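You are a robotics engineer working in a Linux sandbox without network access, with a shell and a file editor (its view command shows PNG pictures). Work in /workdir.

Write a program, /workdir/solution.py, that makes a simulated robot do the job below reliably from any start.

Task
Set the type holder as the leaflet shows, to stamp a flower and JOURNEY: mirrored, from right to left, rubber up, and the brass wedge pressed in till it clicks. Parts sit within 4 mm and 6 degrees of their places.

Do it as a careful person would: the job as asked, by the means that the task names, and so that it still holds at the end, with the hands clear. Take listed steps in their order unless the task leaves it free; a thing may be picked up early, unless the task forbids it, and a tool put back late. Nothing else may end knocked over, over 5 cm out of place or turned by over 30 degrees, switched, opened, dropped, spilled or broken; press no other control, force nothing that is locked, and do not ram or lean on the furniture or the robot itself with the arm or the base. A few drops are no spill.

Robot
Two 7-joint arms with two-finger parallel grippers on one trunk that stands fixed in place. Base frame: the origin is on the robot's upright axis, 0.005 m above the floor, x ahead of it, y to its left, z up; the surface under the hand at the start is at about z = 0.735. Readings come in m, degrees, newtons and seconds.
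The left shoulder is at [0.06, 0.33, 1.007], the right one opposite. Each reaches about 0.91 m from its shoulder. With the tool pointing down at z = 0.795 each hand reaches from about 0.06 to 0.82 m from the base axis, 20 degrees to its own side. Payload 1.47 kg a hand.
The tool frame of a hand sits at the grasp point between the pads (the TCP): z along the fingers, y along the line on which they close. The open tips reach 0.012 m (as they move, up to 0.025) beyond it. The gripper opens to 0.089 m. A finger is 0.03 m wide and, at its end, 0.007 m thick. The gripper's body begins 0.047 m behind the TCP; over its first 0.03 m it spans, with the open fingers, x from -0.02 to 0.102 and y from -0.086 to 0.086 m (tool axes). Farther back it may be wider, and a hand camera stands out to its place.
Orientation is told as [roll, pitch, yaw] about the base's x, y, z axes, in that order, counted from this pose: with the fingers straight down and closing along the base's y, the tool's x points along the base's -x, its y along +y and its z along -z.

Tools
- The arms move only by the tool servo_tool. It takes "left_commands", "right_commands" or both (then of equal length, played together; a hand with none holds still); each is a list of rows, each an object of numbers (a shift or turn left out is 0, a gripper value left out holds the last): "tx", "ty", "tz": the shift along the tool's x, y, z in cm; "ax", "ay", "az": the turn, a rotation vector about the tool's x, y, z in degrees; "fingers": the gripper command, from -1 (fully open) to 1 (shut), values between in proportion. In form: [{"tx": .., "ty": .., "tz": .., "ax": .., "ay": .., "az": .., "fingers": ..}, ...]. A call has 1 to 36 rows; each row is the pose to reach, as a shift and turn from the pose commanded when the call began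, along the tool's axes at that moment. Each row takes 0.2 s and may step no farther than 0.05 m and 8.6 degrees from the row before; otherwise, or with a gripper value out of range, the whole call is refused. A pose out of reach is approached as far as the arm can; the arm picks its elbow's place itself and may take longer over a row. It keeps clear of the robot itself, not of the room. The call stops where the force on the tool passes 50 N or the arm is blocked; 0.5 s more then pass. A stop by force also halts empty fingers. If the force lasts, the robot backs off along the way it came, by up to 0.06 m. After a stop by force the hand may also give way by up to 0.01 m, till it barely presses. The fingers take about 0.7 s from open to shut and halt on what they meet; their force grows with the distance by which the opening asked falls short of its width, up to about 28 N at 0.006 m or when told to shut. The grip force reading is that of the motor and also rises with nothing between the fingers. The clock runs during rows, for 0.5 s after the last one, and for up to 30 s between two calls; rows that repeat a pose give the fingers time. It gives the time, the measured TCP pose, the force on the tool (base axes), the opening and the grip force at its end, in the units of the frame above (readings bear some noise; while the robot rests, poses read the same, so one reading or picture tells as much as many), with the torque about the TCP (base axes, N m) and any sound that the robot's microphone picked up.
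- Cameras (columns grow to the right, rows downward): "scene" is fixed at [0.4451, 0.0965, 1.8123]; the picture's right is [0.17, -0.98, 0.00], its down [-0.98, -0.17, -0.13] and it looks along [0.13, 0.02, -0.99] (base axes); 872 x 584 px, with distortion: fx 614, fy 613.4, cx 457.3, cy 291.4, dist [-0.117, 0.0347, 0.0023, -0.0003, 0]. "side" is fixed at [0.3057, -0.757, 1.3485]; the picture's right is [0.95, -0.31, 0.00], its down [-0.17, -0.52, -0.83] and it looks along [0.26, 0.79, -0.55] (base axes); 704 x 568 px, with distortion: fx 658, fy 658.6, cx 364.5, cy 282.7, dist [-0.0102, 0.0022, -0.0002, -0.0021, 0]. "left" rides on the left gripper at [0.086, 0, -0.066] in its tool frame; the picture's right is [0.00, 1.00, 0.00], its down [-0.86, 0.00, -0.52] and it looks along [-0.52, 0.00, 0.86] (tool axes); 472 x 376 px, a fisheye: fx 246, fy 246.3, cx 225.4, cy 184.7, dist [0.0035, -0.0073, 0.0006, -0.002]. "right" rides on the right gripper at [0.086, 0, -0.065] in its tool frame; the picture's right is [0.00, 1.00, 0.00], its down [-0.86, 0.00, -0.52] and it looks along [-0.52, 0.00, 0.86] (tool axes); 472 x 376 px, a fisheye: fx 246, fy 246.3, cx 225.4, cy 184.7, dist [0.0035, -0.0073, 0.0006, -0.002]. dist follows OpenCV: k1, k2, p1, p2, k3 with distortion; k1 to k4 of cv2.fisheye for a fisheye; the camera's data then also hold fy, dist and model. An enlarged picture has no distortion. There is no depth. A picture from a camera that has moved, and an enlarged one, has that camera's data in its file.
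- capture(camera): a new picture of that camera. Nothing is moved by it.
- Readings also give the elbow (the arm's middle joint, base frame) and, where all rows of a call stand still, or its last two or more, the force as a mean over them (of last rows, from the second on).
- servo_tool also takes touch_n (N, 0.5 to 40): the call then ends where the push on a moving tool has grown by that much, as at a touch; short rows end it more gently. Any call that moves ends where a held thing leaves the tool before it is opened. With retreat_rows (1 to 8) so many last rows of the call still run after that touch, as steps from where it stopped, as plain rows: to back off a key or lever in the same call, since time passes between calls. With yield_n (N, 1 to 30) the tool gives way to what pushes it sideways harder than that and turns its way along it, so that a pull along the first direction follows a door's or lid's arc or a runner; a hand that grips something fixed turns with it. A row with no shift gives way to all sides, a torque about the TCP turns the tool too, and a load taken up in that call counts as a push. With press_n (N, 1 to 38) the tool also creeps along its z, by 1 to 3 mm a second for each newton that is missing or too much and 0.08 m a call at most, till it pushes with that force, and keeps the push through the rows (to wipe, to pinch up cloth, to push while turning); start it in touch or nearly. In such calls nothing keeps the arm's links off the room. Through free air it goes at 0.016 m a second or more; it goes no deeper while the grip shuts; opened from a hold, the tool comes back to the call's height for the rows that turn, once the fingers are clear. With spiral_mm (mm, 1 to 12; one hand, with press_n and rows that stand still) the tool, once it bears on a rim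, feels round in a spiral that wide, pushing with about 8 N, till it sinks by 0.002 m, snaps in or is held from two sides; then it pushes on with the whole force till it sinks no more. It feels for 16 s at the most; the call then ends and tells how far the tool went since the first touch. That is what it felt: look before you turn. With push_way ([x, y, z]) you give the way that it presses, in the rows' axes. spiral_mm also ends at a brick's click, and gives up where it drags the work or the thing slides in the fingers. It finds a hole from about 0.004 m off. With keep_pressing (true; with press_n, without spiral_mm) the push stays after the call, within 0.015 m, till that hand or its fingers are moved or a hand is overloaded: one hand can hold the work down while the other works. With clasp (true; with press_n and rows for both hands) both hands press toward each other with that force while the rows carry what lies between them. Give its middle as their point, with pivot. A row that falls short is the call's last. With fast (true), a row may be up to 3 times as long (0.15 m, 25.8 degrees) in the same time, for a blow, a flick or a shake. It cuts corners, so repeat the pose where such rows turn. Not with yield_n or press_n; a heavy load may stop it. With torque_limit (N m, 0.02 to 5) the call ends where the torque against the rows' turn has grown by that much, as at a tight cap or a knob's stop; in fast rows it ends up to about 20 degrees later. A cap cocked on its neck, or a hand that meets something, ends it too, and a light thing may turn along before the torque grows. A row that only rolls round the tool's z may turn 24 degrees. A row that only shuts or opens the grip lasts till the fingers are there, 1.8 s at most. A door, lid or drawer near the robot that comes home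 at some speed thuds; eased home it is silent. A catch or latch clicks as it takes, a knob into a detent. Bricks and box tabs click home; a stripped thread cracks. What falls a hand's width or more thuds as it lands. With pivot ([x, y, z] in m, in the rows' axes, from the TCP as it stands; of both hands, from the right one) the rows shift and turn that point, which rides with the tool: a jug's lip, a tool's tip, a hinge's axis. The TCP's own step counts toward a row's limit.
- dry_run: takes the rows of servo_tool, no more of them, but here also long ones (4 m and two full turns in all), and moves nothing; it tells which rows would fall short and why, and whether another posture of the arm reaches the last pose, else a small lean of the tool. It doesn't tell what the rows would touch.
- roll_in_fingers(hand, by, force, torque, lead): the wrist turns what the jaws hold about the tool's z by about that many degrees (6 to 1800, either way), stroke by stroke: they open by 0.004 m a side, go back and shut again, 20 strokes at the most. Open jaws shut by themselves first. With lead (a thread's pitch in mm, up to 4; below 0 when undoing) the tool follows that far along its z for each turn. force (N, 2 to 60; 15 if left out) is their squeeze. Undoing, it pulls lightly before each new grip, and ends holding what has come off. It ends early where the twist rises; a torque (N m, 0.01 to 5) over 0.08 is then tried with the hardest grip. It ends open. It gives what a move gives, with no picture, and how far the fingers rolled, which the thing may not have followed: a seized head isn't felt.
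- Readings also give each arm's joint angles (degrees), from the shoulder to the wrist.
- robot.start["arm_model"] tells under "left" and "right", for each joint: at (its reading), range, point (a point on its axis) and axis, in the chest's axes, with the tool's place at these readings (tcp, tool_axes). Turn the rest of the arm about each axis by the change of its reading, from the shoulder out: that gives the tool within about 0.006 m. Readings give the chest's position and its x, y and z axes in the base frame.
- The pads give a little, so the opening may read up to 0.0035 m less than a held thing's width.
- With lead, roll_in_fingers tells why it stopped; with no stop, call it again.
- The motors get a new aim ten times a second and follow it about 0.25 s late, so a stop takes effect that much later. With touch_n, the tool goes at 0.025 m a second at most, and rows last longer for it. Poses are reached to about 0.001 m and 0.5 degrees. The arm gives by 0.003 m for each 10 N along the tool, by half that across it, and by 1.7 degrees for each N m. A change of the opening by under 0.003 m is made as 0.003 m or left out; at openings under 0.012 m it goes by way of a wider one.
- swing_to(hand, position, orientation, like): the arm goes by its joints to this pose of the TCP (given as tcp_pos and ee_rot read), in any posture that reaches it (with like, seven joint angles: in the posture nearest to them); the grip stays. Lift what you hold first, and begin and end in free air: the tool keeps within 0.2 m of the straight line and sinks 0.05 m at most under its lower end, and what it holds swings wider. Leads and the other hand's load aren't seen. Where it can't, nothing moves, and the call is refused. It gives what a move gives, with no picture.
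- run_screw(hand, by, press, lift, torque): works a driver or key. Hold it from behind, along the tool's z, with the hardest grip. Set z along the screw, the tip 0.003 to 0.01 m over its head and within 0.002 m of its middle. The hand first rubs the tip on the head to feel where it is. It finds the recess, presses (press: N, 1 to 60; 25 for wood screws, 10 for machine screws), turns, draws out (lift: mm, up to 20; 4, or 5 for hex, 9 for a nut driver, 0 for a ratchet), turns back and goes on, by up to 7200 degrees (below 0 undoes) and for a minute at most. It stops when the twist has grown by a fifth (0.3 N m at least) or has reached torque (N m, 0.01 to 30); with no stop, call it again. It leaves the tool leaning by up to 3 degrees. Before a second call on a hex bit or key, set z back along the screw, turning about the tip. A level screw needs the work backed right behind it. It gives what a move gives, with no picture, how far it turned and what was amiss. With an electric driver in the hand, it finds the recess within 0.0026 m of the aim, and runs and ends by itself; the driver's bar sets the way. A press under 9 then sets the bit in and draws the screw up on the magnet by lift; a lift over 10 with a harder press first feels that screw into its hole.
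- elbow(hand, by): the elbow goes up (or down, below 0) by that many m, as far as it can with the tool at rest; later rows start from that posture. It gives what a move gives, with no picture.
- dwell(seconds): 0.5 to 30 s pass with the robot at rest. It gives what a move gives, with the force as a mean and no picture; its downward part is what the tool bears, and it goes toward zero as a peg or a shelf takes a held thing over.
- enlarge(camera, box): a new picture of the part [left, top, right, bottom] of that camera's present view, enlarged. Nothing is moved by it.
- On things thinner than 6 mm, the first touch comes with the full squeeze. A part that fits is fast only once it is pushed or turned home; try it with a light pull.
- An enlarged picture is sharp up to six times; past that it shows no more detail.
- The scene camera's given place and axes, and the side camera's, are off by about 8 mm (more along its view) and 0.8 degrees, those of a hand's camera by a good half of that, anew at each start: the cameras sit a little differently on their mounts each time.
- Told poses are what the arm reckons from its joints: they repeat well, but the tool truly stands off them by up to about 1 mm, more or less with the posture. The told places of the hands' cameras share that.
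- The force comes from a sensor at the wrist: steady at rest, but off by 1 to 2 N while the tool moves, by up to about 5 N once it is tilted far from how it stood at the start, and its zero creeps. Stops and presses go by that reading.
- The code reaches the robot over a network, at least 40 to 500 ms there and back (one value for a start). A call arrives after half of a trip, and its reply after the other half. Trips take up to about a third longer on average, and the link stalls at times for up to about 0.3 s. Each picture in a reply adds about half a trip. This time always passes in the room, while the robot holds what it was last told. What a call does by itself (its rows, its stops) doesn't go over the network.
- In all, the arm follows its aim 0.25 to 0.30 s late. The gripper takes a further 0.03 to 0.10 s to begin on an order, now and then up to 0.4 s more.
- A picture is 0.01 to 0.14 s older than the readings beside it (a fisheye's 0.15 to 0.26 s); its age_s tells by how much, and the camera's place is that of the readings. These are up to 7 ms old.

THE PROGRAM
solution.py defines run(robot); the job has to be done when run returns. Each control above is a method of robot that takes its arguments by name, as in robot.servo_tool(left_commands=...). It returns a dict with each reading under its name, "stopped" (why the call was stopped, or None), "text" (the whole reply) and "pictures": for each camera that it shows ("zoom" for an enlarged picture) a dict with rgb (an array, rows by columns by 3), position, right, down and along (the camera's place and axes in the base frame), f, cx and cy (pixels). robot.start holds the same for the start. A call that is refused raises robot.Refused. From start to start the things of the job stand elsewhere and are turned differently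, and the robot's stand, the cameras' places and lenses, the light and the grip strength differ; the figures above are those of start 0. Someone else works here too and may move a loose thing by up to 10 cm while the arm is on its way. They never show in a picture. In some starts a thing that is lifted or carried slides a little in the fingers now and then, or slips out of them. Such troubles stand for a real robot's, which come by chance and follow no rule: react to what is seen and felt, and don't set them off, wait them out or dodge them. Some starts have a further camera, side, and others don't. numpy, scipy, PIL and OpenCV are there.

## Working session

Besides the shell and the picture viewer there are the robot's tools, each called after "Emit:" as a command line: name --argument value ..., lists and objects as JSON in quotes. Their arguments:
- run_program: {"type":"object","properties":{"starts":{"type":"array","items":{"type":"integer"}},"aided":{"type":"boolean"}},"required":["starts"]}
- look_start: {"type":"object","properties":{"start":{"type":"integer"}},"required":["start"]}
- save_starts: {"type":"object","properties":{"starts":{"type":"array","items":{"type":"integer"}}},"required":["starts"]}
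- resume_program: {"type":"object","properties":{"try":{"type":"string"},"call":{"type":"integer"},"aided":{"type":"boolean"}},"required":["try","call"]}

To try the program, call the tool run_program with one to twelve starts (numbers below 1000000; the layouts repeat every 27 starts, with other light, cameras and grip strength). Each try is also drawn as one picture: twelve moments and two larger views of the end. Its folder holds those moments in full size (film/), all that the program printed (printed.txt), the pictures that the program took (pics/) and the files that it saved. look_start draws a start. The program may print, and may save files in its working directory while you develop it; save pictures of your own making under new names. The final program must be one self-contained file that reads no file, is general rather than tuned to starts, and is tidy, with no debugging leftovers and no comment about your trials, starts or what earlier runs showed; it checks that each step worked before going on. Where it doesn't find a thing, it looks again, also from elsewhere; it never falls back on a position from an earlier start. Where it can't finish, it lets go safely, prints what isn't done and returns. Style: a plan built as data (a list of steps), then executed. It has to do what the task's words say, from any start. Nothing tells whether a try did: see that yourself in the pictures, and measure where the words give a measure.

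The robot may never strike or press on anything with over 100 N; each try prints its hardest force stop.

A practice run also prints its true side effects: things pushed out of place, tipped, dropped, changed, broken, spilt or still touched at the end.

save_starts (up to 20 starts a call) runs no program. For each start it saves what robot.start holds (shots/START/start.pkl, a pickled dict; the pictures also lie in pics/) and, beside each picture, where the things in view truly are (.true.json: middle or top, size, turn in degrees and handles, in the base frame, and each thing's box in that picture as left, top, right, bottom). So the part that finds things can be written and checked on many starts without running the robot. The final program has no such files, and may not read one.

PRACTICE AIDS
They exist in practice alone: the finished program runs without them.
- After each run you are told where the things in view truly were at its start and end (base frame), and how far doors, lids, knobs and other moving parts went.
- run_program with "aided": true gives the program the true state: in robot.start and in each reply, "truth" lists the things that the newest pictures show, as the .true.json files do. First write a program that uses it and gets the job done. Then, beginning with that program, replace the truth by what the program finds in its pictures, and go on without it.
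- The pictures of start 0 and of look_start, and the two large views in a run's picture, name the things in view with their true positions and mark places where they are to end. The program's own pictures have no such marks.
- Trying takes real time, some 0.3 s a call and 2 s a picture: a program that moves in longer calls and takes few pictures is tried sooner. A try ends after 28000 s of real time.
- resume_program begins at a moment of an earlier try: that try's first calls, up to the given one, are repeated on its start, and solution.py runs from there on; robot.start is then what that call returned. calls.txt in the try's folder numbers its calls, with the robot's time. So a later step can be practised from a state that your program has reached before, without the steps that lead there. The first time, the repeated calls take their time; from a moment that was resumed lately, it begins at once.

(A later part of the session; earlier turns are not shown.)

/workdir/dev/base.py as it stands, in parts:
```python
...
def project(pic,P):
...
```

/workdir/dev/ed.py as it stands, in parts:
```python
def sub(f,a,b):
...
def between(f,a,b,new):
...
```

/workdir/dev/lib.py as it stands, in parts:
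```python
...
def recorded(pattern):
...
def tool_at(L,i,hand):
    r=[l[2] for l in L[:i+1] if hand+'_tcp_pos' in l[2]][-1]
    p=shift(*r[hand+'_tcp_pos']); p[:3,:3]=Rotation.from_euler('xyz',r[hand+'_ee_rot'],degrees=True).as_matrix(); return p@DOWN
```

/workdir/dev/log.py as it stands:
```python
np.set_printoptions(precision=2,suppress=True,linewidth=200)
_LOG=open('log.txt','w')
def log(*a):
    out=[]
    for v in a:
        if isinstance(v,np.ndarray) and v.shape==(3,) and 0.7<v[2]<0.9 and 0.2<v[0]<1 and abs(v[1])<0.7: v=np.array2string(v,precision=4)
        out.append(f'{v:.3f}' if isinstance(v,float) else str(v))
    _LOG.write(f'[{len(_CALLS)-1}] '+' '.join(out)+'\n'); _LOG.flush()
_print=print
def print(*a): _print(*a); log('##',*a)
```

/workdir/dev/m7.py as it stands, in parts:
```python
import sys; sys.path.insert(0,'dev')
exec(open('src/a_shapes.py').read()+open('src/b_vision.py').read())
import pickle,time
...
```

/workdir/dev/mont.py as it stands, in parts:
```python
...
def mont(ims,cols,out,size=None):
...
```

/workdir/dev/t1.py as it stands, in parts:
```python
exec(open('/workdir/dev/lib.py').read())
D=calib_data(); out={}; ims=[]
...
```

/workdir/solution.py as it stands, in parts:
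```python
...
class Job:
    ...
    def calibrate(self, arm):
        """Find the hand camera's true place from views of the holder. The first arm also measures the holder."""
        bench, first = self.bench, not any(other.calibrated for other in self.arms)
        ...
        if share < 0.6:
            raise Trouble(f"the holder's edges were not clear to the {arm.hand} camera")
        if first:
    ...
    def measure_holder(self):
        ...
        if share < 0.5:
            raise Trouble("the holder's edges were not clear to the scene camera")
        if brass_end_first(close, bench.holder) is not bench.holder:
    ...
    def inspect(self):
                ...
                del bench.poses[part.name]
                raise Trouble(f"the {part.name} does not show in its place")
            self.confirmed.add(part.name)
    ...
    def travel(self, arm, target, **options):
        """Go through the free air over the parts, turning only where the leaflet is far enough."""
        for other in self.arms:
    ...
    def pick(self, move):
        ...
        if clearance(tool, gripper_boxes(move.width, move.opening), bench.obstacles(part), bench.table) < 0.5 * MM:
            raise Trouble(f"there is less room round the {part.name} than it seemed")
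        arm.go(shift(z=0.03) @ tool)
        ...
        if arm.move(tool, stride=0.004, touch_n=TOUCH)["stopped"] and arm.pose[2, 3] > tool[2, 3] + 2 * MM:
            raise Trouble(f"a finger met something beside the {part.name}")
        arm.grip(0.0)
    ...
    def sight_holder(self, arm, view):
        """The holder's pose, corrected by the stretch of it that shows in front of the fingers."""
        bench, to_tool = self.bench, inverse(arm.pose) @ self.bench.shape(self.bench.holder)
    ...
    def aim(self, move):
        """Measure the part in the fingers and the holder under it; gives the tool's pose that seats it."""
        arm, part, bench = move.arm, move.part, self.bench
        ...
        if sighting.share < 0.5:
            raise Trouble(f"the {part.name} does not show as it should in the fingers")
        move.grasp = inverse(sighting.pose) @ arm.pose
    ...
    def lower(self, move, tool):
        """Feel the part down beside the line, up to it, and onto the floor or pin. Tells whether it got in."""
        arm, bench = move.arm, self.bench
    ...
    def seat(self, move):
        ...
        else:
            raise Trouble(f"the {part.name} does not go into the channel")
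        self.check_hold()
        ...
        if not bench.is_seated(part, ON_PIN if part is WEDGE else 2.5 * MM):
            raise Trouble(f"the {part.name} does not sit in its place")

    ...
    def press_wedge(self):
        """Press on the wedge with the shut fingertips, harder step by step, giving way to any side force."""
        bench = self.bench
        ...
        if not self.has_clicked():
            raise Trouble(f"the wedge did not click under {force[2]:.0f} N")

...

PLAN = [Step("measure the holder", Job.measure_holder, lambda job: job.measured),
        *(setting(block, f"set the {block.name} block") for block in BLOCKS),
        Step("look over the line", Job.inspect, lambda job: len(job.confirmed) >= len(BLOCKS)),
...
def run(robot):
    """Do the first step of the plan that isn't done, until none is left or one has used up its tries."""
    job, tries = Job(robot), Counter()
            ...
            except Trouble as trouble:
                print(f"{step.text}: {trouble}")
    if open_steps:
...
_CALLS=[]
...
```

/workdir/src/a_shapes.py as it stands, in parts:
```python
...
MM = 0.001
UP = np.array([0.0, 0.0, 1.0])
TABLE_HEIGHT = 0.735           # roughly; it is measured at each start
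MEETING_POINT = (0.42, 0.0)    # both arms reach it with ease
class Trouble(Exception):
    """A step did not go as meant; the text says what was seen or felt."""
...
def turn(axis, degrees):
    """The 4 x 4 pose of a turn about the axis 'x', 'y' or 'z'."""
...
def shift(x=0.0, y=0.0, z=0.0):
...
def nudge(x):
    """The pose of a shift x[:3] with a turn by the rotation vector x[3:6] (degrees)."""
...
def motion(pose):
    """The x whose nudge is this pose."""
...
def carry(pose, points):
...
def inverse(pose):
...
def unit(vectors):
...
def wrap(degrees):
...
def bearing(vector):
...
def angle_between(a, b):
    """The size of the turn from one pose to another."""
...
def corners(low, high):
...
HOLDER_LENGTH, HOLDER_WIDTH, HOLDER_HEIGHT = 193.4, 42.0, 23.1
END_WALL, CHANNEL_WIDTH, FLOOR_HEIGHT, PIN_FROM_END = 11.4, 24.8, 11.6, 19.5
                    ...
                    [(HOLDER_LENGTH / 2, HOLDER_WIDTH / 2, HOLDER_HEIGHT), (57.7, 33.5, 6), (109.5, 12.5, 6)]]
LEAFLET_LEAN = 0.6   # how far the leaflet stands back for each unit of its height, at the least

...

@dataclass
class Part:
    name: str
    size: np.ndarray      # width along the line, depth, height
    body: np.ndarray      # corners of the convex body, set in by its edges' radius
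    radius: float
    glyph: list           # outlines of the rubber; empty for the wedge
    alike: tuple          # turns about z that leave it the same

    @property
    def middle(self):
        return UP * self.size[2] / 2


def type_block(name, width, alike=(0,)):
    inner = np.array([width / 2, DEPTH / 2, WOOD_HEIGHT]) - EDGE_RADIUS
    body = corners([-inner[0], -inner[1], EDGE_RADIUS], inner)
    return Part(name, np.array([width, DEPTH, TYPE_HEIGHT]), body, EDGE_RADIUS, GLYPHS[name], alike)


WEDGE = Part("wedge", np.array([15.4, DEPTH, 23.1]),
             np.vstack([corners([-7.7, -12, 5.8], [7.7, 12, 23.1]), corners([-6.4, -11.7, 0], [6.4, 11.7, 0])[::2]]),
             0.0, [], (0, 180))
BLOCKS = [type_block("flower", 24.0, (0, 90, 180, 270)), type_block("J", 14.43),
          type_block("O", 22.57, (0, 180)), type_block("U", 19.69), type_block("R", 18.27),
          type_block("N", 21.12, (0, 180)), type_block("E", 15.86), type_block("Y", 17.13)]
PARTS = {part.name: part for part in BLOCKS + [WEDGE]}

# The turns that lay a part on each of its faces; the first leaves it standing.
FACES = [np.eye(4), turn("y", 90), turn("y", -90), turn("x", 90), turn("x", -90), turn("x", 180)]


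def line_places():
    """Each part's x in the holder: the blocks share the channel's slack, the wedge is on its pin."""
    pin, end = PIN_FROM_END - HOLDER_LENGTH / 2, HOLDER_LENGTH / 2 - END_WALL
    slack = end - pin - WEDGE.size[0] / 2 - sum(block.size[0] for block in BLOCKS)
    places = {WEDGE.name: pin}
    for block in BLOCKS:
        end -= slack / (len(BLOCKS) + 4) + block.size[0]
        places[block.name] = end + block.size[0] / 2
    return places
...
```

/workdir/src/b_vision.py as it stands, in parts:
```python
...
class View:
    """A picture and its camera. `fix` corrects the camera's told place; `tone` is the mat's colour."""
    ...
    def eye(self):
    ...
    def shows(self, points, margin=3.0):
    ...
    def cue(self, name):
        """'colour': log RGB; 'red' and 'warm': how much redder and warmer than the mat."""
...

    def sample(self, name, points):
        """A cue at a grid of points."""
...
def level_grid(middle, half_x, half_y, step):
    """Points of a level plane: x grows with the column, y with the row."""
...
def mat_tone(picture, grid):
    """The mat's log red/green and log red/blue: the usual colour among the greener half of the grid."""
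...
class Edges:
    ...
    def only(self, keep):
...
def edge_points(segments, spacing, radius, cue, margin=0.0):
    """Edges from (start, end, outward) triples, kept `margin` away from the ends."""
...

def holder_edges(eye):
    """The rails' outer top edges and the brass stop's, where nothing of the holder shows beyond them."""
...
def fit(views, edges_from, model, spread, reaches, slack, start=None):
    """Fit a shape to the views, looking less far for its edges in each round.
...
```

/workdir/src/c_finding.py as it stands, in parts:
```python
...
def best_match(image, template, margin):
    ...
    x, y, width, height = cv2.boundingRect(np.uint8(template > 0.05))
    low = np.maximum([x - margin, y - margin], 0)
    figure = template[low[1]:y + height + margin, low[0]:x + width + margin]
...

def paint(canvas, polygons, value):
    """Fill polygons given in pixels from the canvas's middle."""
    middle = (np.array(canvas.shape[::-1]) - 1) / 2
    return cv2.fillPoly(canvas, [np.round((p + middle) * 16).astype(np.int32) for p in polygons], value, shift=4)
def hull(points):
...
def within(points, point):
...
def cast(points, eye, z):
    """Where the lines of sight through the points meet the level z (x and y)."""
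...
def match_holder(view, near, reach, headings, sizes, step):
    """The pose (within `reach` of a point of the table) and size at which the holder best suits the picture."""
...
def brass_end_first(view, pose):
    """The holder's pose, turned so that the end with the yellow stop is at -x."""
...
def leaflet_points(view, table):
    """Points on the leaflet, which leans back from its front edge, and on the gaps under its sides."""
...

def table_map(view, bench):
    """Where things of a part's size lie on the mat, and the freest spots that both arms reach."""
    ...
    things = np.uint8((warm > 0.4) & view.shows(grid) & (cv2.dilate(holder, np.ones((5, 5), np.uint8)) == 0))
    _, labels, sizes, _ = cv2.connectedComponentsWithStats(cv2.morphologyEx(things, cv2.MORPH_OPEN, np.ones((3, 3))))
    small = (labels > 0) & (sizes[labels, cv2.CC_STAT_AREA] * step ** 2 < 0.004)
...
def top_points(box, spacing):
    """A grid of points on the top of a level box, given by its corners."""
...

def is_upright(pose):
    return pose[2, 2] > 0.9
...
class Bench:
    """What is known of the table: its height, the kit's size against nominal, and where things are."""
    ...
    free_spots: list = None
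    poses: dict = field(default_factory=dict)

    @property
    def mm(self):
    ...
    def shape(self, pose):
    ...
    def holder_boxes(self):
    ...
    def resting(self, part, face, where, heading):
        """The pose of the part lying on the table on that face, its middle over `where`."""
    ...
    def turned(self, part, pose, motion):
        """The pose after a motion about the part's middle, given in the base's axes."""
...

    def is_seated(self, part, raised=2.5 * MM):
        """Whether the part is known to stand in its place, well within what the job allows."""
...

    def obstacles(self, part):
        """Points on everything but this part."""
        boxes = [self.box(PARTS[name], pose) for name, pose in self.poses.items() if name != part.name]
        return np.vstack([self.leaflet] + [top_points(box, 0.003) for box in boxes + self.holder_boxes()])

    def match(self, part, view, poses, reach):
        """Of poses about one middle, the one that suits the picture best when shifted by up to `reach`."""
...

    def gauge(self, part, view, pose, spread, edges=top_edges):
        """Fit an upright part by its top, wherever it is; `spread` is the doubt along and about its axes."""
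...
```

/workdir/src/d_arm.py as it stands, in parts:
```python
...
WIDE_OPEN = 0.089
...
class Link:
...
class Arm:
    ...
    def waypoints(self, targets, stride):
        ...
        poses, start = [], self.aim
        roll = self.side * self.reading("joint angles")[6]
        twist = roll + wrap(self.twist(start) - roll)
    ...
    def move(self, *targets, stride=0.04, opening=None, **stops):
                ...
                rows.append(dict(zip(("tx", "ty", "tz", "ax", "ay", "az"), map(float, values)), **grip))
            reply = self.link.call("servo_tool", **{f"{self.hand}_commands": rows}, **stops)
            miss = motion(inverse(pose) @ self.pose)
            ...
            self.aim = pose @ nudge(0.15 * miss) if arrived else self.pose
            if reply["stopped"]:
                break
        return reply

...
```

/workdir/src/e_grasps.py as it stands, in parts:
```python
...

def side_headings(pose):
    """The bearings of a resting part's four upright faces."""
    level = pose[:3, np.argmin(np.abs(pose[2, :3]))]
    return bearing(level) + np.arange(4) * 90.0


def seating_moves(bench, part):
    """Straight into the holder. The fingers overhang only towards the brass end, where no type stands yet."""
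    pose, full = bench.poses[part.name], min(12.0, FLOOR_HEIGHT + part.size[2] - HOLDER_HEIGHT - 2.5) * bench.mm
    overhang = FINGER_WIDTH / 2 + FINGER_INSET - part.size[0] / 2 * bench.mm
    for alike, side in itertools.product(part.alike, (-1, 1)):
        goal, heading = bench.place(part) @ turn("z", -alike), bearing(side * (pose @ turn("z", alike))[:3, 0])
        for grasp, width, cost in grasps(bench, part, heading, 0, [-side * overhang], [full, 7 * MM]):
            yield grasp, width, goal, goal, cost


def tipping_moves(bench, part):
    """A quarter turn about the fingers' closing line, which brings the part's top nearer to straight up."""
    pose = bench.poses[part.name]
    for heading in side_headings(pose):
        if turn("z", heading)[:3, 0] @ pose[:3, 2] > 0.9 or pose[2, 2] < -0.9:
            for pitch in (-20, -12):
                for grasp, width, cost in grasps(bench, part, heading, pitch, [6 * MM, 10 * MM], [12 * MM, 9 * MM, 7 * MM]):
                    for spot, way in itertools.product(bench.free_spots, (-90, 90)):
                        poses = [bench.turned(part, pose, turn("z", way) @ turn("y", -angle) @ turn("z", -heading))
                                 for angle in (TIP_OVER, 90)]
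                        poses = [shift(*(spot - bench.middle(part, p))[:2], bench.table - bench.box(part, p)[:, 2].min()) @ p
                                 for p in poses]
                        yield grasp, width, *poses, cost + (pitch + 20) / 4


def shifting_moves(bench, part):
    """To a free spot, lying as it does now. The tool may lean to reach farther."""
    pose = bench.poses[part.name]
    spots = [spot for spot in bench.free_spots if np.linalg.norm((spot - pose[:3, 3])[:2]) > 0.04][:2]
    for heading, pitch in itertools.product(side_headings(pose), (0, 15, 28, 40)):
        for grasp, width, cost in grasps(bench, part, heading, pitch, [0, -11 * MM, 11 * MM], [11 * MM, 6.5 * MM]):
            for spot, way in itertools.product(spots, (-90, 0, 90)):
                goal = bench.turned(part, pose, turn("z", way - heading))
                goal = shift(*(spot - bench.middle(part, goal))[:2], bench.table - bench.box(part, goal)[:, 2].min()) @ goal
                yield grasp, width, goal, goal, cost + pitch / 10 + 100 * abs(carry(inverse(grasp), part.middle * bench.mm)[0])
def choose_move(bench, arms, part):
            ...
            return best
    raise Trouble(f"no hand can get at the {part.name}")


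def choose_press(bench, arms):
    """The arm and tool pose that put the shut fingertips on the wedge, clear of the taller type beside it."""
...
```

Emit:
run_program --starts '[0,5,6,7,8,9,10,11]' --aided true

```text
start 0: the program ran to its end; ended at 298 s after 222 calls; force stops 0; side effects: none; picture: runs/014_start0/film.png
truly, at the start (base frame, m): flower type block middle [0.541, 0.212, 0.749], turned 144.0 degrees; letter j type block middle [0.714, -0.284, 0.749], turned 168.0 degrees; letter o type block middle [0.806, 0.359, 0.749], turned 40.0 degrees; letter u type block middle [0.614, -0.363, 0.749], turned -81.0 degrees; letter r type block middle [0.603, 0.26, 0.749], turned -172.0 degrees; letter n type block middle [0.44, 0.003, 0.749], turned 143.0 degrees; letter e type block middle [0.595, 0.189, 0.749], turned -11.0 degrees; letter y type block middle [0.672, 0.257, 0.749], turned -154.0 degrees; brass wedge middle [0.677, 0.004, 0.743], turned -26.0 degrees; type holder middle [0.595, 0.024, 0.746], turned -89.0 degrees
truly, at the end (base frame, m): flower type block middle [0.596, -0.047, 0.76], turned 91.0 degrees; letter j type block middle [0.596, -0.028, 0.76], turned -89.0 degrees; letter o type block middle [0.595, -0.01, 0.76], turned -89.0 degrees; letter u type block middle [0.595, 0.01, 0.76], turned -89.0 degrees; letter r type block middle [0.595, 0.034, 0.762], turned -89.0 degrees; letter n type block middle [0.44, 0.003, 0.749], turned 143.0 degrees; letter e type block middle [0.595, 0.189, 0.749], turned -11.0 degrees; letter y type block middle [0.672, 0.257, 0.749], turned -154.0 degrees; brass wedge middle [0.677, 0.004, 0.743], turned -26.0 degrees
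set the O block: the O is not in the fingers
set the R block: the R is not in the fingers
set the R block: the R was not found
set the R block: the R was not found
set the R block: the R was not found
set the R block: the R was not found
set the R block: the R was not found
Not done: set the R block; set the N block; set the E block; set the Y block; look over the line; set the wedge on its pin; press the wedge in till it clicks; take the hands away and look over the stamp
real 227 cpu 12

start 5: the program ran to its end; ended at 557 s after 373 calls; force stops 0; side effects: none; picture: runs/014_start5/film.png
truly, at the start (base frame, m): flower type block middle [0.719, -0.021, 0.748], turned 83.0 degrees; letter j type block middle [0.724, -0.242, 0.748], turned -65.0 degrees; letter o type block middle [0.566, 0.109, 0.748], turned 158.0 degrees; letter u type block middle [0.578, -0.319, 0.748], turned -145.0 degrees; letter r type block middle [0.674, -0.148, 0.748], turned 61.0 degrees; letter n type block middle [0.736, -0.453, 0.748], turned 23.0 degrees; letter e type block middle [0.727, -0.15, 0.748], turned -127.0 degrees; letter y type block middle [0.533, 0.004, 0.748], turned -98.0 degrees; brass wedge middle [0.562, 0.162, 0.741], turned -158.0 degrees
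truly, at the end (base frame, m): flower type block middle [0.62, -0.188, 0.759], turned 176.0 degrees; letter j type block middle [0.621, -0.168, 0.759], turned -94.0 degrees; letter o type block middle [0.622, -0.149, 0.759], turned -94.0 degrees; letter u type block middle [0.624, -0.128, 0.759], turned -94.0 degrees; letter r type block middle [0.625, -0.108, 0.759], turned -94.0 degrees; letter n type block middle [0.626, -0.089, 0.759], turned 86.0 degrees; letter e type block middle [0.628, -0.07, 0.759], turned -94.0 degrees; letter y type block middle [0.629, -0.053, 0.759], turned -94.0 degrees; brass wedge middle [0.63, -0.035, 0.757], turned 86.0 degrees
set the Y block: the Y is not in the fingers
Done.
real 406 cpu 14

start 6: the program ran to its end; ended at 124 s after 100 calls; force stops 0; side effects: none; picture: runs/014_start6/film.png
truly, at the start (base frame, m): flower type block middle [0.482, -0.019, 0.748], turned 177.0 degrees; letter j type block middle [0.724, -0.114, 0.748], turned -95.0 degrees; letter o type block middle [0.43, 0.033, 0.748], turned 117.0 degrees; letter u type block middle [0.712, -0.267, 0.748], turned 55.0 degrees; letter r type block middle [0.719, 0.104, 0.748], turned 160.0 degrees; letter n type block middle [0.562, -0.248, 0.748], turned 30.0 degrees; letter e type block middle [0.692, -0.074, 0.748], turned 89.0 degrees; letter y type block middle [0.639, 0.047, 0.748], turned 161.0 degrees; brass wedge middle [0.634, 0.129, 0.742], turned 22.0 degrees; type holder middle [0.602, -0.111, 0.746], turned -95.0 degrees
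truly, at the end (base frame, m): flower type block middle [0.597, -0.176, 0.76], turned 175.0 degrees; letter j type block middle [0.724, -0.114, 0.748], turned -95.0 degrees; letter o type block middle [0.43, 0.033, 0.748], turned 117.0 degrees; letter u type block middle [0.712, -0.267, 0.748], turned 55.0 degrees; letter r type block middle [0.719, 0.104, 0.748], turned 160.0 degrees; letter n type block middle [0.562, -0.248, 0.748], turned 30.0 degrees; letter e type block middle [0.692, -0.074, 0.748], turned 89.0 degrees; letter y type block middle [0.639, 0.047, 0.748], turned 161.0 degrees; brass wedge middle [0.634, 0.129, 0.742], turned 22.0 degrees
set the flower block: the flower is not in the fingers
set the flower block: the flower is not in the fingers
set the flower block: the flower is not in the fingers
set the flower block: the flower was not found
set the flower block: the flower was not found
set the flower block: the flower was not found
Not done: set the flower block; set the J block; set the O block; set the U block; set the R block; set the N block; set the E block; set the Y block; look over the line; set the wedge on its pin; press the wedge in till it clicks; take the hands away and look over the stamp
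real 98 cpu 7

start 7: the program ran to its end; ended at 519 s after 336 calls; force stops 0; side effects: none; picture: runs/014_start7/film.png
truly, at the start (base frame, m): flower type block middle [0.619, 0.122, 0.747], turned -1.0 degrees; letter j type block middle [0.657, -0.435, 0.747], turned 91.0 degrees; letter o type block middle [0.567, 0.051, 0.747], turned 164.0 degrees; letter u type block middle [0.568, -0.419, 0.747], turned -21.0 degrees; letter r type block middle [0.651, -0.009, 0.747], turned -174.0 degrees; letter n type block middle [0.595, -0.314, 0.747], turned -35.0 degrees; letter e type block middle [0.438, -0.227, 0.747], turned 125.0 degrees; letter y type block middle [0.473, -0.129, 0.747], turned -144.0 degrees; brass wedge middle [0.661, 0.165, 0.74], turned 121.0 degrees; type holder middle [0.578, -0.132, 0.744], turned -93.0 degrees; leaflet middle [0.851, -0.157, 0.869], turned -91.0 degrees
truly, at the end (base frame, m): flower type block middle [0.575, -0.205, 0.758], turned 87.0 degrees; letter j type block middle [0.576, -0.186, 0.758], turned -93.0 degrees; letter o type block middle [0.577, -0.167, 0.758], turned -93.0 degrees; letter u type block middle [0.578, -0.146, 0.758], turned -93.0 degrees; letter r type block middle [0.579, -0.127, 0.758], turned -93.0 degrees; letter n type block middle [0.58, -0.107, 0.758], turned 87.0 degrees; letter e type block middle [0.581, -0.088, 0.758], turned -93.0 degrees; letter y type block middle [0.582, -0.071, 0.758], turned -93.0 degrees; brass wedge middle [0.583, -0.054, 0.756], turned 87.0 degrees
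Done.
real 388 cpu 15

start 8: the program ran to its end; ended at 333 s after 250 calls; force stops 0; side effects: none; picture: runs/014_start8/film.png
truly, at the start (base frame, m): flower type block middle [0.491, -0.061, 0.762], turned -117.0 degrees; letter j type block middle [0.715, -0.161, 0.762], turned 114.0 degrees; letter o type block middle [0.477, -0.137, 0.762], turned -83.0 degrees; letter u type block middle [0.69, -0.366, 0.762], turned -9.0 degrees; letter r type block middle [0.696, -0.071, 0.762], turned 96.0 degrees; letter n type block middle [0.587, -0.41, 0.762], turned 33.0 degrees; letter e type block middle [0.48, -0.296, 0.762], turned -84.0 degrees; letter y type block middle [0.646, 0.052, 0.762], turned 123.0 degrees; brass wedge middle [0.806, 0.1, 0.756], turned 52.0 degrees; type holder middle [0.593, -0.115, 0.76], turned -96.0 degrees
truly, at the end (base frame, m): flower type block middle [0.585, -0.189, 0.774], turned -96.0 degrees; letter j type block middle [0.587, -0.169, 0.774], turned -96.0 degrees; letter o type block middle [0.589, -0.151, 0.774], turned -96.0 degrees; letter u type block middle [0.591, -0.129, 0.774], turned -96.0 degrees; letter r type block middle [0.593, -0.11, 0.774], turned -96.0 degrees; letter n type block middle [0.595, -0.09, 0.774], turned 84.0 degrees; letter e type block middle [0.597, -0.071, 0.774], turned -96.0 degrees; letter y type block middle [0.599, -0.054, 0.774], turned -96.0 degrees; brass wedge middle [0.806, 0.1, 0.756], turned 52.0 degrees
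set the wedge on its pin: no camera can be brought to the wedge
set the wedge on its pin: no camera can be brought to the wedge
set the wedge on its pin: no camera can be brought to the wedge
set the wedge on its pin: no camera can be brought to the wedge
set the wedge on its pin: no camera can be brought to the wedge
set the wedge on its pin: no camera can be brought to the wedge
Not done: set the wedge on its pin; press the wedge in till it clicks; take the hands away and look over the stamp
real 270 cpu 12

start 9: the program ran to its end; ended at 461 s after 314 calls; force stops 0; side effects: none; picture: runs/014_start9/film.png
truly, at the start (base frame, m): flower type block middle [0.48, -0.027, 0.761], turned 9.0 degrees; letter j type block middle [0.67, -0.243, 0.761], turned 6.0 degrees; letter o type block middle [0.516, -0.181, 0.761], turned 13.0 degrees; letter u type block middle [0.588, -0.25, 0.761], turned -166.0 degrees; letter r type block middle [0.673, 0.215, 0.761], turned 103.0 degrees; letter n type block middle [0.643, -0.305, 0.761], turned -101.0 degrees; letter e type block middle [0.666, -0.126, 0.761], turned 21.0 degrees; letter y type block middle [0.612, 0.174, 0.761], turned -141.0 degrees; brass wedge middle [0.664, -0.011, 0.754], turned 62.0 degrees; type holder middle [0.579, -0.103, 0.758], turned -90.0 degrees
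truly, at the end (base frame, m): flower type block middle [0.58, -0.178, 0.772], turned 90.0 degrees; letter j type block middle [0.58, -0.159, 0.772], turned -90.0 degrees; letter o type block middle [0.58, -0.14, 0.772], turned 90.0 degrees; letter u type block middle [0.58, -0.118, 0.772], turned -90.0 degrees; letter r type block middle [0.58, -0.099, 0.772], turned -90.0 degrees; letter n type block middle [0.58, -0.078, 0.772], turned -90.0 degrees; letter e type block middle [0.58, -0.059, 0.772], turned -90.0 degrees; letter y type block middle [0.58, -0.043, 0.772], turned -90.0 degrees; brass wedge middle [0.58, -0.024, 0.77], turned -90.0 degrees
Done.
real 352 cpu 11

start 10: the program ran to its end; ended at 8 s after 3 calls; force stops 0; side effects: none; picture: runs/014_start10/film.png
truly, at the start (base frame, m): flower type block middle [0.63, 0.01, 0.756], turned -19.0 degrees; letter j type block middle [0.397, -0.285, 0.756], turned -63.0 degrees; letter o type block middle [0.567, 0.14, 0.756], turned -23.0 degrees; letter u type block middle [0.631, -0.214, 0.756], turned -141.0 degrees; letter r type block middle [0.522, 0.042, 0.756], turned 10.0 degrees; letter n type block middle [0.525, -0.263, 0.756], turned 89.0 degrees; letter e type block middle [0.645, -0.048, 0.756], turned 102.0 degrees; letter y type block middle [0.516, 0.149, 0.756], turned 94.0 degrees; brass wedge middle [0.622, 0.066, 0.75], turned 104.0 degrees; type holder middle [0.574, -0.097, 0.754], turned -91.0 degrees; leaflet middle [0.832, -0.089, 0.882], turned -91.0 degrees
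truly, at the end (base frame, m): flower type block middle [0.63, 0.01, 0.756], turned -19.0 degrees; letter j type block middle [0.397, -0.285, 0.756], turned -63.0 degrees; letter o type block middle [0.567, 0.14, 0.756], turned -23.0 degrees; letter u type block middle [0.631, -0.214, 0.756], turned -141.0 degrees; letter r type block middle [0.522, 0.042, 0.756], turned 10.0 degrees; letter n type block middle [0.525, -0.263, 0.756], turned 89.0 degrees; letter e type block middle [0.645, -0.048, 0.756], turned 102.0 degrees; letter y type block middle [0.516, 0.149, 0.756], turned 94.0 degrees; brass wedge middle [0.622, 0.066, 0.75], turned 104.0 degrees
  return _methods._mean(a, axis=axis, dtype=dtype,
  ret = ret.dtype.type(ret / rcount)
Traceback (most recent call last):
  File "solution.py", line 1446, in run
    try: _run(r)
         ~~~~^^^
  File "solution.py", line 1412, in run
    action(job)
    ~~~~~~^^^^^
  File "solution.py", line 1105, in measure_holder
    self.calibrate(min(self.arms, key=lambda arm: np.linalg.norm(arm.shoulder - rough[:3, 3])))
    ~~~~~~~~~~~~~~^^^^^^^^^^^^^^^^^^^^^^^^^^^^^^^^^^^^^^^^^^^^^^^^^^^^^^^^^^^^^^^^^^^^^^^^^^^^^
  File "solution.py", line 1087, in calibrate
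    share = measured.calibrate([View(view.picture, view.fix, arm.camera.tone) for view in views],
  File "solution.py", line 713, in calibrate
    x = adjust(misses, adjust(misses, np.zeros(11), spread, 8 * MM, 30.0), spread, 1.5 * MM)
                       ~~~~~~^^^^^^^^^^^^^^^^^^^^^^^^^^^^^^^^^^^^^^^^^^^^
  File "solution.py", line 436, in adjust
    miss = misses(x)
  File "solution.py", line 708, in misses
    points = carry(model(x), marks)
                   ~~~~~^^^
  File "solution.py", line 703, in model
    views[0].fix[:] = nudge(x[5:])
    ~~~~~^^^
IndexError: list index out of range

real 6 cpu 0

start 11: the program ran to its end; ended at 451 s after 311 calls; force stops 0; side effects: none; picture: runs/014_start11/film.png
truly, at the start (base frame, m): flower type block middle [0.525, 0.151, 0.745], turned 151.0 degrees; letter j type block middle [0.419, -0.03, 0.745], turned -107.0 degrees; letter o type block middle [0.63, 0.026, 0.745], turned 179.0 degrees; letter u type block middle [0.664, -0.163, 0.745], turned 72.0 degrees; letter r type block middle [0.572, -0.186, 0.745], turned -106.0 degrees; letter n type block middle [0.506, -0.115, 0.745], turned 177.0 degrees; letter e type block middle [0.693, -0.265, 0.745], turned -159.0 degrees; letter y type block middle [0.485, 0.23, 0.745], turned 170.0 degrees; brass wedge middle [0.594, 0.157, 0.739], turned 81.0 degrees; type holder middle [0.558, -0.02, 0.743], turned -85.0 degrees
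truly, at the end (base frame, m): flower type block middle [0.566, -0.095, 0.757], turned 95.0 degrees; letter j type block middle [0.564, -0.075, 0.757], turned -85.0 degrees; letter o type block middle [0.562, -0.056, 0.757], turned 95.0 degrees; letter u type block middle [0.561, -0.035, 0.757], turned -85.0 degrees; letter r type block middle [0.559, -0.015, 0.757], turned -85.0 degrees; letter n type block middle [0.557, 0.005, 0.757], turned -85.0 degrees; letter e type block middle [0.555, 0.024, 0.757], turned -85.0 degrees; letter y type block middle [0.554, 0.041, 0.757], turned -85.0 degrees; brass wedge middle [0.552, 0.059, 0.755], turned 95.0 degrees
Done.
real 336 cpu 11
```

```bash
cd /workdir && python3 dev/sum.py 014; cut -c1-140 runs/014_start6/log.txt | sed -n '12,32p'; cat > dev/t3.py <<'E'
exec(open('/workdir/dev/lib.py').read())
for tag in ('013_start0','014_start0','014_start5','014_start6'):
    L=list(recorded(tag).values())[0]
    for i,(n,k,r) in enumerate(L):
        if 'left the tool' in str(r.get('stopped')):
            h='left' if 'left_commands' in k else 'right'
            g=max(j for j in range(i) if L[j][0]=='servo_tool' and list(L[j][1].values())[0][0].get('fingers')==1)
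            print(tag,i,r['stopped'][:22],len(k[h+'_commands']),'grip call',g,'t since grip',[round(L[j][2]['time_s']-L[g][2]['time_s'],1) for j in range(g+1,i+1) if 'time_s' in L[j][2]],'gap',r[h+'_finger_gap'],r[h+'_grasp_force'],r.get('heard'),'way',np.linalg.norm(np.subtract(r[h+'_tcp_pos'],L[g][2][h+'_tcp_pos'])).round(3))
E
python3 dev/t3.py
```

```text
014_start0 cal 0.94/0.83/0.81 reloc 1.00 in ha 0.91 slide [0.9 0.6 1. ] seat [0.8 0.5 0.2 1.4] moves 7 aims 4
     [136] lost O [ 0.5926 -0.0023  0.8281] [26.45 -2.24 92.74]
     [198] lost R [0.5952 0.0358 0.8274] [-11.62   0.85  92.04]
014_start5 cal 0.90/0.74/0.93 reloc 0.87 in ha 0.88 inspe 0.69 slide [1.9 1.2 1.5] seat [0.4 1.2 0.6 1.1] end [0.8 1.  0.9] moves 13 aims 9 ex [194, 102] press z0.3 F[ 0. -1. 23.]
     [245] lost Y [0.5332 0.0112 0.7735] [-118.7   -98.35   40.05]
014_start6 cal 0.84/0.97 reloc 1.00 in ha 1.00 slide [0.8 0.9 0. ] moves 3 aims 1
     [44] lost flower [ 0.4866 -0.0202  0.8272] [ -81.4  -122.43   92.58]
     [58] lost flower [ 0.4926 -0.0117  0.7753] [ -90.34 -117.12   40.68]
     [81] lost flower [ 0.5959 -0.176   0.8287] [65.34 -1.24 94.08]
014_start7 cal 0.89/0.82/1.00 reloc 1.00 in ha 0.87 inspe 0.86 slide [1.1 1.1 1.1] seat [0.8 0.8 0.4 0.9] end [0.7 1.4 0.6] moves 11 aims 9 ex [268, 148] press z-0.1 F[ 0. -0. 28.]
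014_start8 cal 0.89/0.95 reloc 1.00 in ha 0.86 inspe 1.00 slide [1.4 1.  1.9] seat [1.  1.  0.7 1.3] end [0.5 0.5 0.8] moves 8 aims 8
014_start9 cal 0.86/0.89/0.83 reloc 0.95 in ha 0.88 inspe 0.93 slide [2.  1.2 2.1] seat [1.  1.2 0.8 0.8] end [1.5 0.9 0.3] moves 10 aims 9 ex [318, 178] press z0.3 F[ 0.  0. 24.]
014_start10 cal  moves 0 aims 0
014_start11 cal 0.91/0.83/0.83 reloc 1.00 in ha 0.84 inspe 0.77 slide [1.6 1.4 2.2] seat [1.2 1.4 1.4 1.4] end [1.6 0.8 0.2] moves 10 aims 9 ex [190, 36] press z0.0 F[-0. -1. 24.]
[36] move flower right True 1.700 0.038 [ 0.5966 -0.1825  0.746 ]
[39] relocate flower 1.000 [0.23 0.02 0.38] 1.216
[43] grip flower right 23.700 23.558 [ 0.72 -0.18  0.42] [ 0.1 -0.2 -0.3] [  3.7  32.5  34.3 113.6 -26.9  42.1  57.7]
[44] lost flower [ 0.4866 -0.0202  0.8272] [ -81.4  -122.43   92.58]
[44] ## set the flower block: the flower is not in the fingers
[51] survey flower 1.780 [ 0.4909 -0.0168  0.7491] 77 1
[51] move flower right True 1.700 0.038 [ 0.5966 -0.1825  0.746 ]
[54] relocate flower 1.000 [0.76 0.09 0.44] 0.027
[58] grip flower right 0.000 23.558 [ 0.34 -0.26  0.18] [0.2 0.1 0.1] [ 11.4  31.5  26.6 112.  -20.9  41.2 -25.8]
[58] lost flower [ 0.4926 -0.0117  0.7753] [ -90.34 -117.12   40.68]
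[58] ## set the flower block: the flower is not in the fingers
[65] survey flower 1.820 [ 0.4474 -0.0632  0.7492] 76 1
[65] move flower right True 1.700 0.038 [ 0.5966 -0.1825  0.746 ]
[68] relocate flower 1.000 [0.62 0.27 0.48] 0.666
[72] grip flower right 23.700 23.558 [ 0.51 -0.58 -1.28] [ 0.1 -0.2 -0.1] [ 11.5  20.8  23.1 127.3 -13.8  34.2 -30.9]
[76] in hand 1.000 [-0.82  0.53 -0.94 -0.   -0.05 -0.  ]
[76] holder [-0.   -0.09 -0.01] 41 44
[78]    13.300 [-1.32 -0.52 13.16] STOP [-0.03  0.4  -0.4 ]
[79]    3.000 [-1.43 -0.26  9.16] STOP [ 0.21 -0.08  0.7 ]
[81] lost flower [ 0.5959 -0.176   0.8287] [65.34 -1.24 94.08]
[81] ## set the flower block: the flower is not in the fingers
013_start0 300 stopped in row 10 (lef 17 grip call 298 t since grip [1.4, 3.9] gap 0.0 22.9 None way 0.075
014_start0 136 stopped in row 7 (left 7 grip call 134 t since grip [1.4, 3.2] gap 0.0 21.5 None way 0.254
014_start0 198 stopped in row 12 (lef 12 grip call 196 t since grip [1.4, 4.6] gap 0.0 21.9 None way 0.23
014_start6 44 stopped in row 4 (righ 4 grip call 43 t since grip [1.4] gap 0.0 21.8 None way 0.052
014_start6 78 stopped in row 11 (rig 11 grip call 72 t since grip [1.6, 3.4, 4.5, 5.5, 8.2] gap 0.0 22.7 None way 0.191
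```

```bash
cd /workdir && cat > dev/t3.py <<'E'
exec(open('/workdir/dev/lib.py').read())
ims=[]
for tag in ('014_start10','014_start8'):
    L=list(recorded(tag).values())[0]
    p=[r['pictures']['scene'] for n,k,r in L if n=='capture'][-1]
    v=View(p,np.eye(4),mat_tone(p,level_grid([0.55,0,0.735],0.2,0.35,0.004)))
    H,_=match_holder(v,np.array([0.58,0,0.735]),0.3,range(0,180,3),(0.97,1.04),3*MM)
    P=leaflet_points(v,0.735); print(H[:3,3],P.min(0),P.max(0))
    im=p['rgb'].copy()
    for u in v.project(P[::3])[0]: cv2.circle(im,tuple(u.astype(int)),1,(255,0,255),-1)
    ims.append(im)
mont(ims,2,'/workdir/my/m.png',780)
E
python3 dev/t3.py
```

```text
[0.169 0.342 0.735] [ 0.7199 -0.3238  0.735 ] [0.9233 0.142  1.023 ]
[ 0.598 -0.096  0.735] [ 0.7505 -0.4238  0.735 ] [1.0184 0.0739 1.023 ]
```

View /workdir/my/m.png

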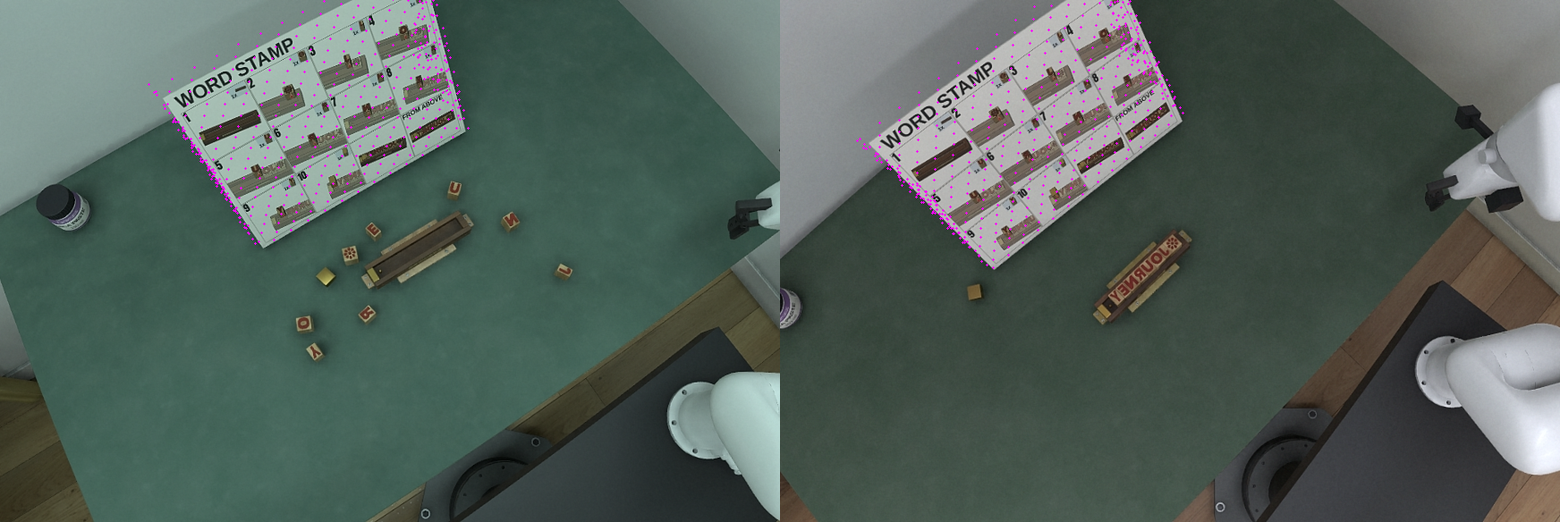

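```bash
cd /workdir && cp -r src dev/src_014 && python3 - <<'E'
exec(open('/workdir/dev/ed.py').read())
f='b_vision.py'
sub(f,'''def holder_edges(eye):''','''def box_segments(part):
    """The twelve edges of the box round the part's body, as (start, end, outward)."""
    box, signs = corners(part.body.min(axis=0), part.body.max(axis=0)), corners([-1] * 3, [1] * 3)
    return [(box[i], box[i | bit], unit(signs[i] + signs[i | bit])) for i in range(8) for bit in (1, 2, 4) if not i & bit]


def face_the_eye(edges, eye):
    """For each point on a box's edges, whether one of the two faces that meet there is turned to the eye."""
    return ((eye - edges.points) * edges.outward).max(axis=-1) > 0


def holder_edges(eye):''')
sub(f,'''    def sample(self, name, points):''','''    def grain(self, fine, coarse):
        """The way that edges run near each pixel, as a complex number of the doubled angle (blurs in pixels)."""
        log = cv2.GaussianBlur(self.cue("colour"), (0, 0), fine)
        along = (np.gradient(log, axis=0) - 1j * np.gradient(log, axis=1)) * fine
        grain = (along ** 2).sum(axis=2) / ((np.abs(along) ** 2).sum(axis=2) + 0.06 ** 2)
        return cv2.GaussianBlur(grain.real, (0, 0), coarse) + 1j * cv2.GaussianBlur(grain.imag, (0, 0), coarse)

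    def sample(self, name, points):''')
f='c_finding.py'
between(f,"    low = np.maximum([x - margin","\n\ndef paint",'''    left, top, spare = max(x - margin, 0), max(y - margin, 0), np.subtract(image.shape, template.shape)
    figure = template[top:y + height + margin, left:x + width + margin]
    region = image[top:top + figure.shape[0] + spare[0], left:left + figure.shape[1] + spare[1]]
    _, score, _, place = cv2.minMaxLoc(cv2.matchTemplate(region, figure, cv2.TM_CCOEFF_NORMED))
    return score, place - spare[::-1] / 2
''')
between(f,"def table_map","    _, labels, sizes",'''def table_map(view, earlier, bench):
    """Where things of a part's size lie on the mat or have come onto the holder, and the mat's freest spots."""
    step = 0.002
    grid = level_grid([0.58, -0.08, bench.table + 0.014], 0.36, 0.6, step)
    warm = cv2.GaussianBlur(view.sample("warm", grid), (0, 0), 0.7)
    change = view.sample("colour", grid) - earlier.sample("colour", grid)
    changed = cv2.GaussianBlur(np.linalg.norm(change - np.median(change, axis=(0, 1)), axis=2), (0, 0), 1) > 0.3
    holder = np.zeros(warm.shape, np.uint8)
    for box in bench.holder_boxes() + [bench.box(part, bench.place(part)) for part in PARTS.values()]:
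        paint(holder, [hull((cast(box, view.eye, grid[0, 0, 2]) - grid.mean(axis=(0, 1))[:2]) / step)], 1)
    things = np.uint8(np.where(cv2.dilate(holder, np.ones((5, 5), np.uint8)), changed, warm > 0.4) & view.shows(grid))
''')
sub(f,'''def is_upright(pose):''','''def pierces(box, starts, end):
    """Whether the lines from the starts to the end pass through a box, given by its corners."""
    to_box = np.linalg.inv(box[[4, 2, 1]] - box[0])
    origins, ways = (starts - box[0]) @ to_box, (end - starts) @ to_box + 1e-9
    shares = np.sort([-origins / ways, (1 - origins) / ways], axis=0)
    return np.maximum(shares[0].max(axis=1), 0) < np.minimum(shares[1].min(axis=1), 1)


def is_upright(pose):''')
sub(f,'''    def obstacles(self, part):
        """Points on everything but this part."""
        boxes = [self.box(PARTS[name], pose) for name, pose in self.poses.items() if name != part.name]
        return np.vstack([self.leaflet] + [top_points(box, 0.003) for box in boxes + self.holder_boxes()])
''','''    def other_boxes(self, part):
        return [self.box(PARTS[name], pose) for name, pose in self.poses.items() if name != part.name]

    def obstacles(self, part):
        """Points on everything but this part."""
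        boxes = self.other_boxes(part) + self.holder_boxes()
        return np.vstack([self.leaflet] + [top_points(box, 0.003) for box in boxes])
''')
sub(f,'''    def gauge(self''','''    def tell_face(self, part, views, box):
        """Tell on which face and which way round a part rests on the mat, given roughly how its box lies."""
        middle = np.mean([self.middle(part, self.match(part, view, [box], 0.012)[1]) for view in views], axis=0)
        poses = [self.resting(part, face, middle, heading) for face in FACES for heading in side_headings(box)]
        best = max(poses, key=lambda pose: sum(self.refine(part, [view], pose).evidence for view in views))
        sightings = [self.refine(part, [view], best) for view in views]
        return Sighting(self.refine(part, views, best).pose, np.concatenate([s.borne_out for s in sightings]))

    def find_box(self, part, views, low, high):
        """Find a part's box at any tilt, with its middle near the line from low to high."""
        edges = edge_points(box_segments(part), 1.5, part.radius, "colour", margin=1.0)
        solids = self.other_boxes(part) + [carry(self.shape(self.holder), box) for box in HOLDER_WALLS]
        solids = [box - 1.5 * MM * unit(box - box[np.arange(8) ^ bit]) for box in solids for bit in (0,)]
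        solids = [box + MM * sum(unit(box[np.arange(8) ^ bit] - box) for bit in (1, 2, 4)) for box in solids]

        def blocked(starts, ends):
            return np.any([pierces(box, starts, ends) for box in solids], axis=0)

        def fitted(pose):
            def moved(x):
                return self.turned(part, pose, nudge(x))

            def edges_from(eye):
                hidden = blocked(carry(self.shape(pose), edges.points), carry(self.shape(pose), eye))
                return [edges.only(face_the_eye(edges, eye) & ~hidden)]

            x, borne_out = fit(views, edges_from, lambda x: self.shape(moved(x)), [2 * MM] * 3 + [6] * 3, (1.5, 1, 1), 0.25)
            points = carry(self.shape(moved(x)), edges.points)
            buried = blocked(points, points) | (points[:, 2] < self.table - 2 * MM)
            return Sighting(moved(x), np.append(borne_out, np.zeros(buried.sum() * len(views), bool)))

        return max(map(fitted, guess_boxes(part, self.mm, views, low, high)), key=lambda sighting: sighting.evidence)

    def gauge(self''')
sub(f,"        solids = [box - 1.5 * MM * unit(box - box[np.arange(8) ^ bit]) for box in solids for bit in (0,)]\n","")
sub(f,'''@dataclass
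class Sighting:''','''def side_headings(pose):
    """The bearings of a resting part's four upright faces."""
    level = pose[:3, np.argmin(np.abs(pose[2, :3]))]
    return bearing(level) + np.arange(4) * 90.0


def guess_boxes(part, mm, views, low, high, count=4000):
    """Poses whose box edges run along the pictures' edges: random ones climb uphill, and the worse drop out."""
    chance = np.random.default_rng(0)
    edges = edge_points(box_segments(part), 4.0, 0.0, "colour", margin=1.0)
    edges.points += part.radius * edges.outward - part.middle

    def scores(middles, turns, grains):
        axes, total = turns.as_matrix().transpose(0, 2, 1), 0
        points = middles[:, None] + mm * edges.points @ axes
        for view, grain in zip(views, grains):
            pixels = view.project(points)[0]
            along = unit(view.project(points + mm * edges.along @ axes)[0] - pixels) @ [1, -1j]
            column, row = np.clip(np.rint(pixels), 0, np.subtract(grain.shape[::-1], 1)).astype(int).transpose(2, 0, 1)
            shown = face_the_eye(edges, turns.apply(view.eye - middles, inverse=True)[:, None] / mm)
            total += (shown * (grain[row, column] * along ** 2).real).sum(axis=1)
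        return total

    middles = low + chance.random((count, 1)) * (high - low) + chance.normal(0, 3 * MM, (count, 3))
    turns = (Rotation.from_rotvec(chance.normal(0, 0.5, (count, 3)) * chance.random((count, 1)))
             * Rotation.from_rotvec(chance.random((count, 1)) * UP * 2 * np.pi)
             * Rotation.from_matrix(np.array(FACES)[chance.integers(len(FACES), size=count), :3, :3]))
    for blur, rounds in ((2.0, 3), (1.5, 5), (1.2, 8), (0.9, 10), (0.7, 12), (0.5, 15)):
        grains = [view.grain(*np.array([0.25, blur]) * MM * view.project(low)[1]) for view in views]
        best = scores(middles, turns, grains)
        for _ in range(rounds):
            new_middles = middles + chance.normal(0, blur * MM, middles.shape)
            new_turns = Rotation.from_rotvec(chance.normal(0, 0.05 * blur, middles.shape)) * turns
            new = scores(new_middles, new_turns, grains)
            better = (new > best)[:, None]
            middles, best = np.where(better, new_middles, middles), np.maximum(new, best)
            turns = Rotation.from_quat(np.where(better, new_turns.as_quat(), turns.as_quat()))
        keep = np.argsort(-best)[:len(best) // 2]
        middles, turns = middles[keep], turns[keep]
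    return [nudge([*middle, *way]) @ shift(*-mm * part.middle) for middle, way in zip(middles, turns.as_rotvec(degrees=True))]


@dataclass
class Sighting:''')
sub('a_shapes.py',"LEAFLET_LEAN =",'''HOLDER_WALLS = [corners([x * side, y * side, 0], [HOLDER_LENGTH / 2 * side, HOLDER_WIDTH / 2 * side, z]) for side in (-1, 1)
                for x, y, z in [(-HOLDER_LENGTH / 2, CHANNEL_WIDTH / 2, HOLDER_HEIGHT), (-HOLDER_LENGTH / 2, -5, FLOOR_HEIGHT),
                                (HOLDER_LENGTH / 2 - END_WALL, -HOLDER_WIDTH / 2, HOLDER_HEIGHT)]]
LEAFLET_LEAN =''')
f='d_arm.py'
sub(f,'''            if reply["stopped"]:
                break
''','''            if "left the tool" in str(reply["stopped"]):
                log("lost", self.pose[:3, 3])
                raise Trouble(f"the part slipped out of the {self.hand} hand")
            if reply["stopped"]:
                break
''')
f='e_grasps.py'
between(f,"@dataclass\nclass Move","def choose_press",'''@dataclass
class Move:
    """One way to take a part and put it somewhere."""
    kind: Callable
    arm: Arm
    part: Part
    grasp: np.ndarray     # the tool's pose in the part's frame
    width: float
    opening: float
    goal: np.ndarray      # the part's pose as it is let go
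    cost: float


def grasps(bench, part, heading, pitch, offsets, bites):
    """Grasps from above with the camera's side towards `heading`: (tool in the part's frame, width, cost)."""
    pose = bench.poses[part.name]
    across = turn("z", heading)[:3, 1] @ pose[:3, :3]
    axis = np.argmax(np.abs(across))
    closing = pose[:3, axis] * np.sign(across[axis])
    frame = shift(*bench.middle(part, pose)) @ turn("z", bearing(closing) - 90) @ turn("x", np.degrees(np.arcsin(closing[2])))
    width, height = part.size[axis] * bench.mm, np.abs(frame[:3, 2] @ pose[:3, :3]) @ part.size * bench.mm
    for offset, bite in itertools.product(offsets, bites):
        tool = frame @ tool_pose([offset, 0, height / 2 - bite], 0, pitch) @ shift(z=-tip_length(width))
        yield inverse(pose) @ tool, width, 500 * (bites[0] - bite)


def on_spot(bench, part, spot, turning):
    """The part's pose when it is turned so and touches the mat at the spot."""
    pose = bench.turned(part, bench.poses[part.name], turning)
    return shift(*(spot - bench.middle(part, pose))[:2], bench.table - bench.box(part, pose)[:, 2].min()) @ pose


def seating(bench, part):
    """Straight into the holder. The fingers overhang only towards the brass end, where no type stands yet."""
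    pose, full = bench.poses[part.name], min(12.0, FLOOR_HEIGHT + part.size[2] - HOLDER_HEIGHT - 2.5) * bench.mm
    overhang = FINGER_WIDTH / 2 + FINGER_INSET - part.size[0] / 2 * bench.mm
    for alike, side in itertools.product(part.alike, (-1, 1)):
        heading = bearing(side * (pose @ turn("z", alike))[:3, 0])
        for grasp, width, cost in grasps(bench, part, heading, 0, [-side * overhang], [full, 7 * MM]):
            yield grasp, width, bench.place(part) @ turn("z", -alike), cost


def tipping(bench, part):
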